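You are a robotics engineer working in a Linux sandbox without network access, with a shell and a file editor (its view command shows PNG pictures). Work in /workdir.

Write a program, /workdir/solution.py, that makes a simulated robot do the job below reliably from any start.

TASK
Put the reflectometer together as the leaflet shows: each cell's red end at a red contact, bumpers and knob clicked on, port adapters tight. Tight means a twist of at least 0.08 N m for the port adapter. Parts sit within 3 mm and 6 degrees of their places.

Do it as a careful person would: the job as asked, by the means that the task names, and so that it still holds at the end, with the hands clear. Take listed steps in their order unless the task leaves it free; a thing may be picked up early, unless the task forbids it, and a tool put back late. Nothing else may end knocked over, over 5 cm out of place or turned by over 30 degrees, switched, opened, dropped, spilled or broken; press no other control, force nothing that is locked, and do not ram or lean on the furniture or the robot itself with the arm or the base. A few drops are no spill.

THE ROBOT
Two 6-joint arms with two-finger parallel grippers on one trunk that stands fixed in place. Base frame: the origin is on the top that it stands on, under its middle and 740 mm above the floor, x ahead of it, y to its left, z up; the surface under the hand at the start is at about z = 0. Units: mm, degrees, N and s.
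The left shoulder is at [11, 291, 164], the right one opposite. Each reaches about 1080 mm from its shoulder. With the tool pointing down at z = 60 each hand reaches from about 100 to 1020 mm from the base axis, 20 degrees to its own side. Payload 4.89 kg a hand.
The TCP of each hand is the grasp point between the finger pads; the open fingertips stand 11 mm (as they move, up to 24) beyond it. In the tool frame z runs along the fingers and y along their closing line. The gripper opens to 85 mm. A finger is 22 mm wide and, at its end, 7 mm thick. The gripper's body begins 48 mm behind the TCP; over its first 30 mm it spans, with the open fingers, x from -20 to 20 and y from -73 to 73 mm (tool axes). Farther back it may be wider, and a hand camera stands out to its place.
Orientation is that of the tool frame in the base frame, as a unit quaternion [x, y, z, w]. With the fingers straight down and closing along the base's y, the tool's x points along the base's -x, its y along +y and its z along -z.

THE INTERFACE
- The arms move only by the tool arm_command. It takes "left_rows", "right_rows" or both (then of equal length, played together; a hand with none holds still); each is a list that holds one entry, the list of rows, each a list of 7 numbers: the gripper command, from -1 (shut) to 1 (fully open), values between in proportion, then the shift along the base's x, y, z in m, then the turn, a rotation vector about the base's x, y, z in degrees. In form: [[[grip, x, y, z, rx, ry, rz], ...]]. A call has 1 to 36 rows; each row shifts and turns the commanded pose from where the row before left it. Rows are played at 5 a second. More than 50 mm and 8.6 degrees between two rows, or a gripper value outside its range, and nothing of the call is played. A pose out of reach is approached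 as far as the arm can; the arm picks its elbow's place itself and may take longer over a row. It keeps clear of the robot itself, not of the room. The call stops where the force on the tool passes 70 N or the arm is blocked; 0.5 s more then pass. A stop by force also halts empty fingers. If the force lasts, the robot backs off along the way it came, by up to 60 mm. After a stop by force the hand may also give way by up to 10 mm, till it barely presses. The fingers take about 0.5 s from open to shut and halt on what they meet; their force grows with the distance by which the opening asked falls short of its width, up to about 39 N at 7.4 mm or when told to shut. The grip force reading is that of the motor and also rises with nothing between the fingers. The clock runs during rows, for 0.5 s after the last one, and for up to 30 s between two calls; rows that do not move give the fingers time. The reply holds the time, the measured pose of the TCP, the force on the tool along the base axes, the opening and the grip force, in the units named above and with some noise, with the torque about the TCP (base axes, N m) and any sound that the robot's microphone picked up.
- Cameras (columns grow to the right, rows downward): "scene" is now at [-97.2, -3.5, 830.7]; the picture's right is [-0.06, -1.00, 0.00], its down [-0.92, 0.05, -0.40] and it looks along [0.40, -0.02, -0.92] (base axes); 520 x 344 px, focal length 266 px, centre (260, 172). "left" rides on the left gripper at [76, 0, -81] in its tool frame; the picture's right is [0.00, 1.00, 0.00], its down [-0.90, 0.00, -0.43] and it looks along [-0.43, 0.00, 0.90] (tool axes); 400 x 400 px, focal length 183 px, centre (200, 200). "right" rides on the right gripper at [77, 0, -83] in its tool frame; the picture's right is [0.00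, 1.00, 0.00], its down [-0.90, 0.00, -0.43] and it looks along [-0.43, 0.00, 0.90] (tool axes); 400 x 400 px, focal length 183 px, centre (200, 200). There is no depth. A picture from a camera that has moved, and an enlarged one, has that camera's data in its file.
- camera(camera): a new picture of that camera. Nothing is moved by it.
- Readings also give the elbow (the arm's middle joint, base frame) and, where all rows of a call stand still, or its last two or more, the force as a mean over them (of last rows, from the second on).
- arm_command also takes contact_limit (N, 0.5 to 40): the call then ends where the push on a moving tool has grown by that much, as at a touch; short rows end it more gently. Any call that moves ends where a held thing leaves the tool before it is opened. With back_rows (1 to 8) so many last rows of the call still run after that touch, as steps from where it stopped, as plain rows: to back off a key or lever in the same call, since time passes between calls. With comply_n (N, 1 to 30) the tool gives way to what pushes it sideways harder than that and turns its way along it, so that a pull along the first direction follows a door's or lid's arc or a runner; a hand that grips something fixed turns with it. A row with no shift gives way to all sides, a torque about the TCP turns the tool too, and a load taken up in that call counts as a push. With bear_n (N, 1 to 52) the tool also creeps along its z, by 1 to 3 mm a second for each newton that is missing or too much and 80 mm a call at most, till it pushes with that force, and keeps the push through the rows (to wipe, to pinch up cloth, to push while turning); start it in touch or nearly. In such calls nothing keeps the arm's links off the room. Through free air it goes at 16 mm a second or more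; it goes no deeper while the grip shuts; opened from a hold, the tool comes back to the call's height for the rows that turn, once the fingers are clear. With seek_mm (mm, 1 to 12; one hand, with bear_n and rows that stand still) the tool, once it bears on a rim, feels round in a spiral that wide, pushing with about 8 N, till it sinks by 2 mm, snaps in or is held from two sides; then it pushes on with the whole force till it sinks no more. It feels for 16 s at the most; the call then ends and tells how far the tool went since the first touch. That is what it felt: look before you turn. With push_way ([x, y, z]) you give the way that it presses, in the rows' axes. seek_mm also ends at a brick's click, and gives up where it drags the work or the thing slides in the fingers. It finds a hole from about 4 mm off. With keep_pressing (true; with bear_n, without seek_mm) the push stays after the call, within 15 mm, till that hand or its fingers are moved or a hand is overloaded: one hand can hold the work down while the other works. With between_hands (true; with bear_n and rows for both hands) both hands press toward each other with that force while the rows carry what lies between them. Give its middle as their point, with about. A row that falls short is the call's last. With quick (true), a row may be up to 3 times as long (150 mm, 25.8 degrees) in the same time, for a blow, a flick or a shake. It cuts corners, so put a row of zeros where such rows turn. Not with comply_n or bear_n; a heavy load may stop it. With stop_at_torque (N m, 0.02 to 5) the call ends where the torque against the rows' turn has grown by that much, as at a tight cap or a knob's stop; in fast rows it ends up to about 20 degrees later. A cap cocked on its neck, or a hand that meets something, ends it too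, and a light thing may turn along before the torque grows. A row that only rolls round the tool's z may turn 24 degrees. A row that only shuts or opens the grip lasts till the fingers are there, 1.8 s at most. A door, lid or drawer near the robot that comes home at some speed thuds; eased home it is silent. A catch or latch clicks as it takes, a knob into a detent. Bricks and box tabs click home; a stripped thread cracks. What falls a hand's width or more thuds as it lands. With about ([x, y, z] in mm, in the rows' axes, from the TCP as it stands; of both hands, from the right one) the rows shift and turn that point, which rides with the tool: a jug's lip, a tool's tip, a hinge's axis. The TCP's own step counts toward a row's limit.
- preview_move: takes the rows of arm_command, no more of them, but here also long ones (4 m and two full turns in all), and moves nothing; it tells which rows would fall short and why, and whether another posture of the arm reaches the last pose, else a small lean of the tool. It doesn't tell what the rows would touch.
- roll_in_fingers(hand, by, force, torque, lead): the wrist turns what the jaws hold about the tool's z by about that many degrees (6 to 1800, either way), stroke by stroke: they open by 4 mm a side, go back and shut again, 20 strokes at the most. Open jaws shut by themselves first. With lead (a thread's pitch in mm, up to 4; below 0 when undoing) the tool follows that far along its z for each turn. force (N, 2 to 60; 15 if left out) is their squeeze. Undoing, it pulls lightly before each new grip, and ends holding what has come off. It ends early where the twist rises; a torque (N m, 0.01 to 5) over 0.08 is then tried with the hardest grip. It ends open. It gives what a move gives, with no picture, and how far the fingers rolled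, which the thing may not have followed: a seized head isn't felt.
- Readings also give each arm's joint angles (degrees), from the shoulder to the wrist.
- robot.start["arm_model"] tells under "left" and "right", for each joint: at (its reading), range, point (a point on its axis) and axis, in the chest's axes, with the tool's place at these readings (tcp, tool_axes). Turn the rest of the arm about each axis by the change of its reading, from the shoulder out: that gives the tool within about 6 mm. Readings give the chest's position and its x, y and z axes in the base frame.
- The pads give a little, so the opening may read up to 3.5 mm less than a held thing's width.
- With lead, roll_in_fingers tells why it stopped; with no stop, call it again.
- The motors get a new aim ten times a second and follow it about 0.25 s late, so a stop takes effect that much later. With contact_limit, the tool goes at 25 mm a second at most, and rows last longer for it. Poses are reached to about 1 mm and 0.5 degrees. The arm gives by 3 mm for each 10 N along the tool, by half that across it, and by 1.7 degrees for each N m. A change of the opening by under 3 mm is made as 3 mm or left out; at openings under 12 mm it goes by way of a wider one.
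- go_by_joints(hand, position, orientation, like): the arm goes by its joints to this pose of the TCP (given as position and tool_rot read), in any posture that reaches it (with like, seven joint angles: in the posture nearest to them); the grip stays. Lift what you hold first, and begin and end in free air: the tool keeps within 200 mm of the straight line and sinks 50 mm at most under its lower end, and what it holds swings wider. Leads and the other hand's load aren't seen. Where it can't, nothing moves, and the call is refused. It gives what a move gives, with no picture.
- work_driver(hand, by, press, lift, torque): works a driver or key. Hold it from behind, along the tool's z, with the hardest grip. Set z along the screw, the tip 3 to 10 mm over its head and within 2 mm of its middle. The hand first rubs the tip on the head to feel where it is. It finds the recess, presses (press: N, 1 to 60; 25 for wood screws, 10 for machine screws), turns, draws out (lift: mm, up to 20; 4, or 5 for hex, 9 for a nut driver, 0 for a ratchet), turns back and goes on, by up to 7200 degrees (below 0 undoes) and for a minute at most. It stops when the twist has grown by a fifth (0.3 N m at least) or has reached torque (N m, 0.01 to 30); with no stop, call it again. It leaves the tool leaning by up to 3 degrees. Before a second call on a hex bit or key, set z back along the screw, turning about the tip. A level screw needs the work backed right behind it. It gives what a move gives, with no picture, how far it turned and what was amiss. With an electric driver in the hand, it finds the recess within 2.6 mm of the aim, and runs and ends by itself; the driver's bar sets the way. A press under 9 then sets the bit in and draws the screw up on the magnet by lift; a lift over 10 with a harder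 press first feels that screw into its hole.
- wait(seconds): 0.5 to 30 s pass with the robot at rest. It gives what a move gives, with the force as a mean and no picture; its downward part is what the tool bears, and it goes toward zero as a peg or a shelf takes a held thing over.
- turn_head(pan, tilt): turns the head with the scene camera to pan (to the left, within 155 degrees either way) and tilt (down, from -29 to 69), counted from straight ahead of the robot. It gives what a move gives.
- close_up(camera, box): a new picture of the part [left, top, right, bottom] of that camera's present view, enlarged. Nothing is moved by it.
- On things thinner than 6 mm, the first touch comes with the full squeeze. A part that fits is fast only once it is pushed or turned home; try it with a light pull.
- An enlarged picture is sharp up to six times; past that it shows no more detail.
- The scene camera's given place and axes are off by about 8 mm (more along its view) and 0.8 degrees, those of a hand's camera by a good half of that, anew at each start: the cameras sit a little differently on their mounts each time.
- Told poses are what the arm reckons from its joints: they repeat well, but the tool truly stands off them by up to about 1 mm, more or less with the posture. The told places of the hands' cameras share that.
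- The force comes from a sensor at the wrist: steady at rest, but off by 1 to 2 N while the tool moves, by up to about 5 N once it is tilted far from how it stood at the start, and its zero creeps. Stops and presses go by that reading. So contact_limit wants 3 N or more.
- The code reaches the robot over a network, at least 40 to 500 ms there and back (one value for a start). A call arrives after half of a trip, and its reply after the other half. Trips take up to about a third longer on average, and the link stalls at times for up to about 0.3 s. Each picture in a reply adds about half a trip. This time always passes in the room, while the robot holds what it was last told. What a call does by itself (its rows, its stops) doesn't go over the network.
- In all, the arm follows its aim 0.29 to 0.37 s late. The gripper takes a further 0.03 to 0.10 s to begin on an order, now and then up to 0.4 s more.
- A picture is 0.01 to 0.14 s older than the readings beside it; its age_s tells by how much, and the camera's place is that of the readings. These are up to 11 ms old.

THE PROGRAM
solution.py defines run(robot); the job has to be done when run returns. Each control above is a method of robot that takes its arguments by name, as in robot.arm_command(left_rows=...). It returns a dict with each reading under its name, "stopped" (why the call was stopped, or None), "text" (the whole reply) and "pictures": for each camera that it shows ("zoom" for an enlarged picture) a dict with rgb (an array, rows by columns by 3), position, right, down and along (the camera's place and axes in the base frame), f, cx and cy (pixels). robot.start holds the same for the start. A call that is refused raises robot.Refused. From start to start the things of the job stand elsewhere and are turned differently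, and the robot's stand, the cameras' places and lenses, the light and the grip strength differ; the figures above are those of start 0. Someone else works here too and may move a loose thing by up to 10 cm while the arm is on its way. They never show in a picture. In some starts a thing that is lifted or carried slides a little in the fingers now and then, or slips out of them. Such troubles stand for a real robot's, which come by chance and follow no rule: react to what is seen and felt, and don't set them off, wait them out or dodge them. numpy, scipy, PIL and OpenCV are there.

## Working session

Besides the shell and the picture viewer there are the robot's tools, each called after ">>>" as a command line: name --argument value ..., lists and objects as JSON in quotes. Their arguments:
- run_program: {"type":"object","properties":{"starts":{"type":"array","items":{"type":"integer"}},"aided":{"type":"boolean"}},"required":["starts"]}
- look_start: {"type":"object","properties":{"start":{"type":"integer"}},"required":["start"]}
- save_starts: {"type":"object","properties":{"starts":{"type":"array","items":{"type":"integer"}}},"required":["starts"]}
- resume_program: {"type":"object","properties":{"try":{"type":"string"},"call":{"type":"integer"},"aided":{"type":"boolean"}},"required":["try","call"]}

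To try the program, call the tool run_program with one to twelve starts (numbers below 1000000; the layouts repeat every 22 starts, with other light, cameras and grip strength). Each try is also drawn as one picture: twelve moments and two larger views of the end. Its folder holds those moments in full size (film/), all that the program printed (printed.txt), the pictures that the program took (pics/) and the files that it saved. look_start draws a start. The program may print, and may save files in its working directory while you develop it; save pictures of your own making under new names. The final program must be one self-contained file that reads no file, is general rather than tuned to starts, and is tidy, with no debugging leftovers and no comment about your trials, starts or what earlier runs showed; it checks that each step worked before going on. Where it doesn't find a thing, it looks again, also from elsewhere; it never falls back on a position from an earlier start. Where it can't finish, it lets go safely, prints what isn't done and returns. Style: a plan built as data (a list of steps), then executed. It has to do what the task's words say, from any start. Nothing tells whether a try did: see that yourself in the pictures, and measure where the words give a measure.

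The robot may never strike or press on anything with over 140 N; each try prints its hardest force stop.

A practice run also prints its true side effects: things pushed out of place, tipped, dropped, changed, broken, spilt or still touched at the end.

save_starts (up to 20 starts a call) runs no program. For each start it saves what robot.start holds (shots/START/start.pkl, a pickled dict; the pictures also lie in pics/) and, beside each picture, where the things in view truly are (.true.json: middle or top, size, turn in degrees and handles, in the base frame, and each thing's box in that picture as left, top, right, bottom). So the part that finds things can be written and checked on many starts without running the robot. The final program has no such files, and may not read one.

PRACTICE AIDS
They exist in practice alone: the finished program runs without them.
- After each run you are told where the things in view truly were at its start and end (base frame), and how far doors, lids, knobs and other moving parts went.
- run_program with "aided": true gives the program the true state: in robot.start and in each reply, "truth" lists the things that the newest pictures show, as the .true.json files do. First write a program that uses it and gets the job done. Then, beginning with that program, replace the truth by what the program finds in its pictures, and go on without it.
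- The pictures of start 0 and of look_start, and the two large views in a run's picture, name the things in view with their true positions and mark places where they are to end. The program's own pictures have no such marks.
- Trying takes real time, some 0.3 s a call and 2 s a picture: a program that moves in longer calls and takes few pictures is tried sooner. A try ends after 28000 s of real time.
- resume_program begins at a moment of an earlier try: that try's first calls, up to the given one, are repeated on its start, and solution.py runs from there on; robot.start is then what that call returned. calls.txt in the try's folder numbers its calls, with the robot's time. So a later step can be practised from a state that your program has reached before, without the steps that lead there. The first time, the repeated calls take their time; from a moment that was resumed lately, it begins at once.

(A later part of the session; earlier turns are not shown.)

```bash
cd /workdir && sed -n 272,410p src/60_job.py; ls runs; cat runs/008_start24/printed.txt | tail -30
```

```text
            around = carry(thing.pose, [(x, y, 0) for x, y in corners_of(130, 130)])
            self.list_loose(Chart(arm.look(around), thing.pose[:2, 3] + [[-220], [220]]), [kind])
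            raise Setback(f"the {kind.name} is not where it was seen")
        for other in self.loose:
            if not other.seen_close and other is not thing and norm((other.pose - pose)[:2, 3]) < 140:
                other.pose = shifted(other.pose, (pose - thing.pose)[:3, 3] * [1, 1, 0] * (not thing.seen_close))
        thing.pose, thing.seen_close = pose, True

    def take(self, thing, step):
        """Picks a thing up and gives the pick that was used."""
        for _ in range(10):
            picks = self.picks(thing, step)
            if not picks:
                break
            pick = picks[0]
            arm, tool, lookout = pick.arm, thing.pose @ pick.grasp, self.lookout(pick, thing)
            note("pick", thing.kind.name, thing.pose, arm.name, pick.grip, pick.lean, pick.direct, pick.cost, arm.posture(tool), "room", self.room(arm, tool))  #DEV
            self.park(self.rig.other(arm))
            arm.grip = (pick.grip.width + 9) / 42.5 - 1
            if arm.can_go(*self.route(arm, arm.aim, lookout), self.backed_off(tool), tool):
                self.travel(arm, lookout)
                self.sight(arm, thing)
                self.close_on(thing, pick)
                return pick
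            self.failed_picks.append((arm, tool))
        raise Setback(f"no hand can get at the {thing.kind.name}")

    def close_on(self, thing, pick):
        arm, tool = pick.arm, thing.pose @ pick.grasp
        above = self.backed_off(tool)
        self.failed_picks.append((arm, tool))
        arm.go(above)
        if not arm.creep(tool, 5, 5):
            arm.go(self.backed_off(arm.aim))
            raise Setback(f"the fingers met something on the way down to the {thing.kind.name}")
        opening = arm.jaws(0)
        if not -4.5 < opening - pick.grip.width < 2:
            arm.jaws(max(opening, pick.grip.width) + 9)
            arm.go(above)
            raise Setback(f"the fingers shut to {opening} mm on the {thing.kind.name}")
        self.failed_picks.pop()
        self.loose.remove(thing)
        slid = (inv(arm.pose) @ tool)[:3, 3] * [1, 0, 1]
        arm.held, arm.hold = thing.kind, at(*slid) @ inv(pick.grasp)

    def bring(self, arm, place):
        """Carries what an arm holds to above a place."""
        kind, tool = arm.held, place @ inv(arm.hold)
        clear = self.backed_off(shifted(arm.aim, UP * 4))
        self.travel(arm, self.hover(tool, place, kind), self.hover(clear, clear @ arm.hold, kind))

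    def check_hold(self, arm, view):
        """Measures how the part sits in the fingers."""
        kind, others, expected = arm.held, self.bodies(), arm.pose @ arm.hold
        result = fit([view], kind.solids, expected, others, kind.freedom((3, 3, 3), (1, 1, 1)))
        note("in hand", kind.name, result.support, result.edges, "tool axes", inv(arm.pose)[:3, :3] @ (result.pose - expected)[:3, 3], inv(arm.pose)[:3, :3] @ spin_of(result.pose @ inv(expected))); show(view, kind.solids, result.pose, others)  #DEV
        if kind.period:
            arm.hold = inv(arm.pose) @ result.pose

    def let_go(self, arm, spare=5.0):
        """Opens the fingers and lifts the hand; gives the thing where it should now be."""
        thing = Thing(arm.held, arm.pose @ arm.hold, True)
        arm.jaws(arm.reading("opening") + 2 + spare)
        arm.held = None
        arm.go(self.backed_off(arm.aim), pace=25)
        return thing

    def set_down(self, arm):
        """Moves what an arm holds to a free place, from where it can be taken better."""
        places = self.clearing(arm)
        if not places:
            raise Setback(f"there is no free place for the {arm.held.name}")
        note("set down at", places[0])  #DEV
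        self.bring(arm, places[0])
        tool = places[0] @ inv(arm.hold)
        arm.creep(shifted(tool, UP * 4), 5, 5) and arm.creep(shifted(tool, -UP * 1), 1, 3)
        self.loose.append(self.let_go(arm, 8))

    # ---- fitting a part

    def find_work(self, arm):
        """Measures where the assembly stands."""
        work, load = self.work, [(arm.held.solids, arm.pose @ arm.hold)] if arm.held else []
        view, others = arm.look(work.cloud, 5), self.bodies(work) + load
        pose, _ = sweep(view, work.kind.solids, work.pose, others, 8, 2)
        result = fit([view], work.kind.solids, pose, others, (5, 5, 2, 0.1, 0.1, 3))
        note("work", result.pose, result.support, result.edges); show(view, work.kind.solids, result.pose, others)  #DEV
        if result.support < 0.4:
            raise Setback("the assembly is not where it was")
        work.pose = at(*result.pose[:3, 3], yaw_of(result.pose))
        return view

    def fit_in(self, arm, step):
        """Brings the held part to its seat and makes it fast there."""
        kind, width = arm.held, arm.reading("opening") + 2
        seats = [self.seat_of(step) @ turn for turn in alike(kind)]
        options = self.deliveries(arm, kind, arm.hold, width, seats, arm.posture(arm.aim)[3])
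        if not options:
            raise Setback(f"the hand cannot bring the {kind.name} to its place")
        turn = inv(self.seat_of(step)) @ options[0][1]
        note("delivery cost", options[0][0])  #DEV
        for _ in range(3):
            self.bring(arm, self.seat_of(step) @ turn)
            self.check_hold(arm, arm.look(carry(arm.pose @ arm.hold, kind.cloud), 6))
            self.find_work(arm)
            goal = self.seat_of(step) @ turn @ inv(arm.hold)
            if self.lower(arm, step, goal):
                return
        raise Setback(f"the {kind.name} does not go into its place")

    def lower(self, arm, step, goal):
        entry = shifted(goal, UP * (step.depth + 2.5))
        arm.go(shifted(goal, UP * (arm.aim[2, 3] - goal[2, 3])))
        if not arm.creep(entry, 5, 5):
            return False
        for _ in range(3):
            miss = (entry - arm.pose)[:3, 3] * [1, 1, 0]
            note("trim", miss, spin_of(entry @ inv(arm.pose)))  #DEV
            if norm(miss) < 0.25:
                break
            arm.play([shifted(arm.aim, miss + UP * 1.5), shifted(arm.aim, miss)])
        arm.creep(shifted(arm.aim, -UP * (step.depth + 5.5)), 1.2, 4)
        proud = (arm.pose - goal)[2, 3]
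        note("proud", proud, (arm.pose - goal)[:2, 3])  #DEV
        if step.finish == "click":
            arm.bear(30, 10)
            note("proud", (arm.pose - goal)[:3, 3])  #DEV
            return True
        if step.finish == "screw":
            arm.yielding("roll_in_fingers", hand=arm.name, by=1800, force=20, torque=0.14, lead=1)
            note("proud", (arm.pose - goal)[:3, 3])  #DEV
            return True
        return proud < 2

    def inspect(self, arm, step, thing):
        """Checks that a part that was let go sits in its place, and adds it to the assembly."""
        self.loose.append(thing)
        self.find_work(arm)
        self.loose.remove(thing)
002_start1
003_start0
004_start0
005_start0
006_start0
007_start1
007_start24
007_start26
007_start29
007_start31
007_start5
007_start6
007_start8
008_start1
008_start24
008_start26
008_start5
009_start24
010_start24
011_start24
012_start24
013_start24
014_start24
015_start24
016_start24
Traceback (most recent call last):
  File "solution.py", line 1371, in run
    job.perform(step)
    ~~~~~~~~~~~^^^^^^
  File "solution.py", line 1356, in perform
    pick = self.take(self.choose(step.kind), step)
  File "solution.py", line 1228, in take
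    self.close_on(thing, pick)
    ~~~~~~~~~~~~~^^^^^^^^^^^^^
  File "solution.py", line 1245, in close_on
    raise Setback(f"the fingers shut to {opening} mm on the {thing.kind.name}")
<run_path>.Setback: the fingers shut to 0.0 mm on the keypad board
```

View /workdir/start0/pics/000_scene.png

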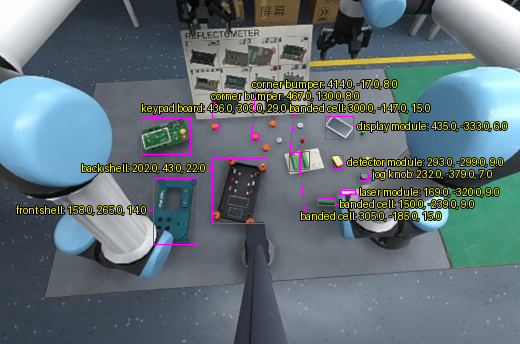

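```bash
cd /workdir && W=170 ./lg 008_start24 . 75; ls runs/015_start24 runs/015_start24/fit; cat tmp/t4.py
```

```text
    #1 t8/7 r 35  [-298.7 -693.0 298.4] F [0.2 0.0 -0.8] Tz 0.00 o 85.00 0.00  
    #2 t16/14 l 36  [-272.7 728.1 302.8] F [0.4 0.4 0.1] Tz 0.01 o 85.00 0.10  
    #3 t17/16 l 3  [-297.9 692.7 301.6] F [0.6 0.9 0.1] Tz -0.01 o 85.00 0.00  
survey <473.63 -16.68 0.00 y1.05 t0.00> <246.80 20.17 7.29 y-80.17 t0.00>
    #12 t32/41 l 36  [305.6 70.6 136.0] F [0.7 0.3 0.3] Tz -0.02 o 85.00 0.00  
    #13 t34/43 l 3  [262.6 45.5 130.7] F [0.9 0.6 -0.2] Tz 0.00 o 85.00 0.00  
calibration view <263.86 19.41 -0.71 y-79.11 t0.00> 0.87
    #15 t38/47 l 15  [267.0 -2.4 180.1] F [0.1 0.6 -0.6] Tz 0.02 o 85.00 0.10  
calibration view <261.96 19.46 -0.61 y-79.21 t0.00> 0.87
    #17 t42/52 l 15  [220.0 6.0 130.6] F [0.6 0.1 0.3] Tz 0.01 o 85.00 0.10  
calibration view <262.21 20.70 -0.48 y-79.15 t0.00> 0.87
calibrated left <262.88 19.94 0.00 y-79.00 t0.00> 0.87 [0.08 -1.86 -0.88] [-0.52 0.25 -0.09]
    #19 t51/61 l 36  [-195.4 789.7 284.8] F [0.8 0.2 0.0] Tz 0.02 o 85.00 0.00  
    #20 t53/63 l 5  [-298.5 693.1 299.0] F [0.7 0.4 0.3] Tz -0.01 o 85.00 0.00  
    #21 t61/70 r 36  [389.9 -88.8 143.5] F [0.5 -0.7 0.2] Tz -0.02 o 85.00 0.00  
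    #22 t63/72 r 5  [278.6 -4.8 129.4] F [-0.2 0.2 -0.1] Tz 0.01 o 85.00 0.10  
calibration view <259.07 19.23 7.95 y-79.36 t0.00> 0.85
    #24 t67/76 r 15  [281.4 42.5 179.4] F [0.0 -0.2 -0.2] Tz -0.01 o 85.00 0.00  
calibration view <265.61 16.17 7.96 y-79.34 t0.00> 0.86
    #26 t71/81 r 15  [234.9 32.6 129.6] F [0.6 -0.1 -0.3] Tz 0.01 o 85.00 0.00  
calibration view <266.88 23.22 7.82 y-79.34 t0.00> 0.84
calibrated right <263.47 20.19 0.00 y-79.07 t0.00> 0.86 [3.04 -0.97 8.00] [0.23 0.34 -0.15]
missing [('board stand' 1)]
=== step 1 cell call 27
pick cell <285.47 -128.08 0.00 y-3.03 t0.00> right grip(0,0,y0,w18) 0 True 13.54 [31.00 343.57 26.92 -34.03 0.00 0.00] room 122.10
    #29 t87/107 r 22  [353.3 -131.5 82.7] F [0.1 0.3 -0.1] Tz 0.00 o 27.30 0.10  
sighted cell <284.40 -128.48 -0.26 y-2.84 t1.82> 0.99 off [-1.06 -0.41 -0.26]
    #31 t89/110 r 3  [280.1 -128.5 83.1] F [0.2 0.3 0.0] Tz -0.01 o 27.30 0.10  
    #32 t92/112 r 12 lim5 [283.3 -128.3 26.1] F [-0.7 0.2 0.7] Tz 0.00 o 27.30 0.00  
    #33 t93/113 r 1  [283.3 -128.4 26.0] F [-0.6 0.1 0.7] Tz 0.01 o 18.30 26.00  
delivery cost 6.90
    #34 t96/117 r 10  [250.3 84.9 83.0] F [0.2 -0.5 -0.5] Tz -0.01 o 18.30 25.40  
in hand cell 0.85 83 tool axes [-0.48 0.40 0.08] [0.01 0.86 -0.07]
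work <264.01 20.63 0.42 y-79.09 t0.06> 0.80 918
    #37 t97/120 r 2  [250.4 84.8 83.0] F [0.3 -0.5 -0.4] Tz -0.01 o 18.30 25.70  
    #38 t100/122 r 8 lim5 [250.6 84.8 47.7] F [-0.1 -0.1 -0.2] Tz 0.02 o 18.30 25.90  
trim [-0.12 0.03 0.00] [-0.23 -0.31 -0.08]
    #39 t104/127 r 19 lim4 [250.0 85.0 29.5] F [-0.1 0.4 1.0] Tz -0.01 o 18.30 26.10 row 19  TOUCH 
proud -0.26 [-0.48 0.17]
    #40 t105/129 r 1  [250.0 85.0 29.4] F [0.1 0.5 0.5] Tz -0.01 o 26.10 0.10  
    #41 t107/131 r 5  [249.5 84.9 84.1] F [0.5 -0.1 -0.2] Tz 0.00 o 26.10 0.10  
work <263.96 20.63 0.28 y-79.07 t0.08> 0.75 1058
inspect cell <-2.25 0.18 1.74 y0.63 t0.90> 0.92 104
=== step 2 cell call 43
pick cell <176.63 -141.62 0.00 y-133.33 t0.00> right grip(0,0,y0,w18) 0 True 6.76 [40.89 270.34 26.92 5.77 0.00 0.00] room 109.13
    #45 t110/135 r 7  [223.6 -91.4 84.1] F [0.4 0.5 -0.3] Tz 0.03 o 26.10 0.00  
sighted cell <175.61 -140.80 0.26 y-133.60 t2.79> 0.95 off [-1.02 0.83 0.26]
    #47 t112/137 r 3  [178.1 -137.6 84.1] F [0.1 0.8 0.1] Tz 0.00 o 26.10 0.00  
    #48 t115/140 r 12 lim5 [175.3 -140.6 26.9] F [-0.2 0.4 0.7] Tz 0.00 o 26.10 0.10  
    #49 t116/142 r 1  [175.3 -140.6 26.7] F [0.0 0.5 0.3] Tz -0.01 o 17.90 25.90  
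delivery cost 7.00
    #50 t119/145 r 10  [255.5 53.5 84.6] F [-0.3 -0.5 -0.7] Tz -0.02 o 17.90 26.50  
in hand cell 0.86 93 tool axes [0.65 0.25 -1.13] [0.00 -0.97 -0.31]
work <263.62 20.45 0.15 y-79.05 t0.07> 0.81 1082
    #53 t120/148 r 2  [256.5 53.3 84.5] F [-0.6 0.1 -0.1] Tz -0.02 o 17.90 25.70  
    #54 t123/151 r 8 lim5 [256.7 53.6 47.5] F [0.1 -0.1 0.0] Tz -0.01 o 17.90 25.80  
trim [0.23 -0.06 0.00] [-0.14 0.50 0.20]
    #55 t127/157 r 19 lim4 [256.7 53.2 30.3] F [-0.2 0.0 0.5] Tz 0.00 o 17.90 25.30 row 18  TOUCH 
proud 1.85 [-0.23 -0.34]
    #56 t128/159 r 1  [256.7 53.0 30.8] F [0.6 -2.2 0.9] Tz -0.02 o 24.60 0.00  
    #57 t130/161 r 5  [256.8 53.6 84.3] F [0.4 0.0 0.0] Tz -0.02 o 25.00 0.00  
work <263.54 20.61 0.04 y-79.06 t0.05> 0.77 1168
inspect cell <0.11 0.07 3.27 y-0.12 t0.20> 0.86 103
=== step 3 cell call 59
pick cell <303.31 -330.71 0.00 y-118.80 t0.00> right grip(0,0,y0,w18) 0 True 10.32 [-11.01 221.81 26.92 -107.80 0.00 0.00] room 102.76
    #61 t135/168 r 18  [269.9 -391.5 83.8] F [0.5 0.5 -0.1] Tz 0.00 o 28.10 0.00  
sighted cell <299.61 -331.16 -0.24 y-118.66 t1.29> 0.82 off [-3.70 -0.44 -0.24]
    #63 t137/170 r 3  [300.4 -329.3 84.1] F [0.0 -0.1 -0.4] Tz 0.01 o 28.10 0.10  
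    #64 t140/173 r 12 lim5 [299.3 -330.8 26.6] F [-0.2 0.3 0.6] Tz 0.00 o 28.10 0.10  
    #65 t141/175 r 1  [299.1 -330.8 26.3] F [-0.5 0.4 0.7] Tz -0.01 o 18.30 25.60  
delivery cost 11.52
    #66 t146/181 r 20  [262.8 22.6 85.0] F [0.3 0.3 -0.6] Tz 0.00 o 18.30 25.30  
in hand cell 0.82 83 tool axes [-1.15 0.06 -0.21] [0.00 0.16 -0.48]
work <263.37 20.52 0.13 y-79.05 t0.10> 0.74 1221
    #69 t148/185 r 2  [261.6 22.5 84.8] F [0.2 -0.1 0.1] Tz 0.00 o 18.30 25.90  
runs/015_start24:
a0.pkl
a0.png
calls.txt
film
film.png
fit
log.txt
pics
printed.txt
rec
solution.py
state_13.pkl
state_14.pkl
state_15.pkl
state_16.pkl
state_17.pkl
state_18.pkl
state_19.pkl

runs/015_start24/fit:
0007.jpg
0009.jpg
0011.jpg
0018.jpg
0019.jpg
0022.jpg
0027.jpg
0028.jpg
0038.jpg
0039.jpg
0042.jpg
0047.jpg
0048.jpg
0055.jpg
0056.jpg
0059.jpg
0064.jpg
0065.jpg
0076.jpg
0077.jpg
0080.jpg
0085.jpg
0086.jpg
0096.jpg
0097.jpg
0100.jpg
0105.jpg
0106.jpg
0114.jpg
0115.jpg
0118.jpg
0123.jpg
0124.jpg
0134.jpg
0135.jpg
0138.jpg
import sys;sys.path.insert(0,'.')
src=open('tmp/t3.py').read()
import solution; from solution import *
exec(src[src.index('def mosaic'):src.index('def rect')])
L=[];solution.note=lambda *a:L.append(a)
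for s in eval(sys.argv[1]):
    S=pickle.load(open(f'runs/007_start{s}/shots.pkl','rb'));m=mosaic(S);v=View(m,np.eye(4));g=white_balance(v);v=View(m,np.eye(4),g)
    t0=time.time();ch=Chart(v,WORK_AREA);lf=find_leaflet(ch);t1=time.time();sh=find_shell(ch,BACK);t2=time.time()
    things=[Thing(LEAFLET,lf),Thing(BACK,sh)];out=[]
    for k in LOOSE:
        L.clear();f=find_loose(ch,k,things)[:k.count];things+=f
        mine=[a[4] for a in L if any(np.allclose(a[2],t.pose[:3,3]) for t in f)]
        rest=[(round(a[4],2),a[2][:2].astype(int).tolist()) for a in L if all(norm(a[2][:2]-t.pose[:2,3])>20 for t in f) and a[4]>.4]
        out.append(k.name[:6]+(' %.2f'%min(mine) if mine else '')+(' MISS' if len(f)<k.count else '')+(' '+str(max(rest)) if rest else ''))
    print('start',s,solution._fmt(lf),solution._fmt(sh),'%.1f %.1f %.1f'%(t1-t0,t2-t1,time.time()-t2),'; '.join(out))
```

```bash
cd /workdir && W=190 ./lg 015 "step 18" 70; ls shots runs/007_start1; cat mont.py
```

```text
=== step 18 port adapter call 115
pick port adapter <357.68 -352.42 0.00 y90.00 t0.00> right grip(0,0,y0,w19.5) 0 True 7.20 [-13.27 274.25 26.88 -91.73 0.00 0.00] room 116.00
    #117 t688/362 r 23  [339.5 -419.6 109.8] F [0.0 2.2 -0.7] Tz 0.01 o 28.90 0.00  
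sighted port adapter <357.02 -351.93 0.00 y90.00 t0.00> 1.00 off [-0.66 0.49 0.00]
    #119 t691/364 r 7  [357.2 -352.0 109.8] F [-0.5 1.0 -0.5] Tz 0.00 o 28.90 0.10  
    #120 t695/367 r 17 lim5 [357.7 -352.1 28.5] F [-1.1 1.4 0.0] Tz 0.01 o 28.90 0.10  
    #121 t696/367 r 1  [357.0 -352.0 27.8] F [-0.4 1.5 -0.2] Tz 0.00 o 19.50 26.40  
delivery cost 4.00
    #122 t702/374 r 24  [300.8 44.4 111.5] F [-0.7 0.8 -1.1] Tz 0.00 o 19.50 25.70  
in hand port adapter 0.80 84 tool axes [0.56 1.11 -0.59] [-0.05 0.14 -0.00]
work <264.28 20.55 0.28 y-79.25 t0.06> 0.63 621
    #125 t704/377 r 2  [300.9 44.3 111.5] F [-0.6 1.1 -1.2] Tz 0.00 o 19.50 25.90  
    #126 t706/379 r 6 lim5 [300.9 44.1 86.2] F [-0.5 1.7 -0.9] Tz 0.00 o 19.50 26.10  
trim [-0.08 0.35 -0.00] [0.09 -0.07 -0.26]
    #127 t708/380 r 2  [300.9 44.2 86.3] F [-0.1 1.3 -0.8] Tz -0.01 o 19.50 26.40  
trim [-0.08 0.25 -0.00] [0.09 -0.07 -0.26]
    #128 t709/381 r 2  [300.8 45.4 86.3] F [-0.5 0.8 -1.4] Tz -0.01 o 19.50 25.70  
trim [0.02 -0.95 -0.00] [0.09 -0.07 -0.26]
    #129 t710/382 r 2  [301.0 43.5 85.9] F [-0.6 1.3 -0.8] Tz -0.01 o 19.50 25.70  
    #130 t712/385 r 10 lim4 [300.7 43.7 81.4] F [-0.2 2.2 -0.3] Tz 0.00 o 18.70 25.30 row 6  TOUCH 
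proud 4.32 [-0.12 -0.75]
    #131 t772/502 r 0 {'by': 1800 'force': 20 'torque': 0.14 'lead': 1} [300.8 43.4 78.0] F [-0.8 1.7 -0.6] Tz 0.00 o 28.90 0.10  {'fingers rolled': 920.0 'strokes': 6}
proud [-0.02 -1.05 0.92]
    #132 t773/504 r 1  [300.8 43.4 78.0] F [-0.5 1.5 -0.5] Tz -0.01 o 35.90 0.10  
    #133 t775/505 r 5  [300.7 43.2 108.6] F [-0.7 1.0 -0.3] Tz -0.01 o 35.90 0.10  
work <264.77 20.72 0.59 y-79.51 t0.07> 0.63 782
inspect port adapter <1.37 -0.13 0.45 y175.80 t0.63> 0.77 81
=== step 19 jog knob call 135
pick jog knob <447.28 -257.50 0.00 y161.57 t0.00> right grip(0,0,y0,w23.5) 0 True 3.74 [4.14 397.99 26.71 -142.58 0.00 0.00] room 133.25
    #137 t782/512 r 16  [394.4 -304.0 108.8] F [-0.8 2.0 -0.4] Tz -0.01 o 32.80 0.10  
sighted jog knob <451.09 -254.56 0.00 y161.57 t0.00> 0.16 off [3.82 2.94 0.00]
runs/007_start1:
calls.txt
film
film.png
log.txt
pics
printed.txt
shots.pkl
solution.py

shots:
0
1
2
4
5
6
7
8
9
import sys
from PIL import Image
def mont(files,out,cols=2,scale=1.0):
    ims=[Image.open(f).convert('RGB') for f in files]
    ims=[i.resize((int(i.width*scale),int(i.height*scale)),Image.LANCZOS) for i in ims]
    w=max(i.width for i in ims);h=max(i.height for i in ims)
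    rows=(len(ims)+cols-1)//cols
    M=Image.new('RGB',(w*cols,h*rows))
    for k,i in enumerate(ims): M.paste(i,((k%cols)*w,(k//cols)*h))
    M.save(out)
if __name__=='__main__':
    mont(sys.argv[4:],sys.argv[1],int(sys.argv[2]),float(sys.argv[3]))
```

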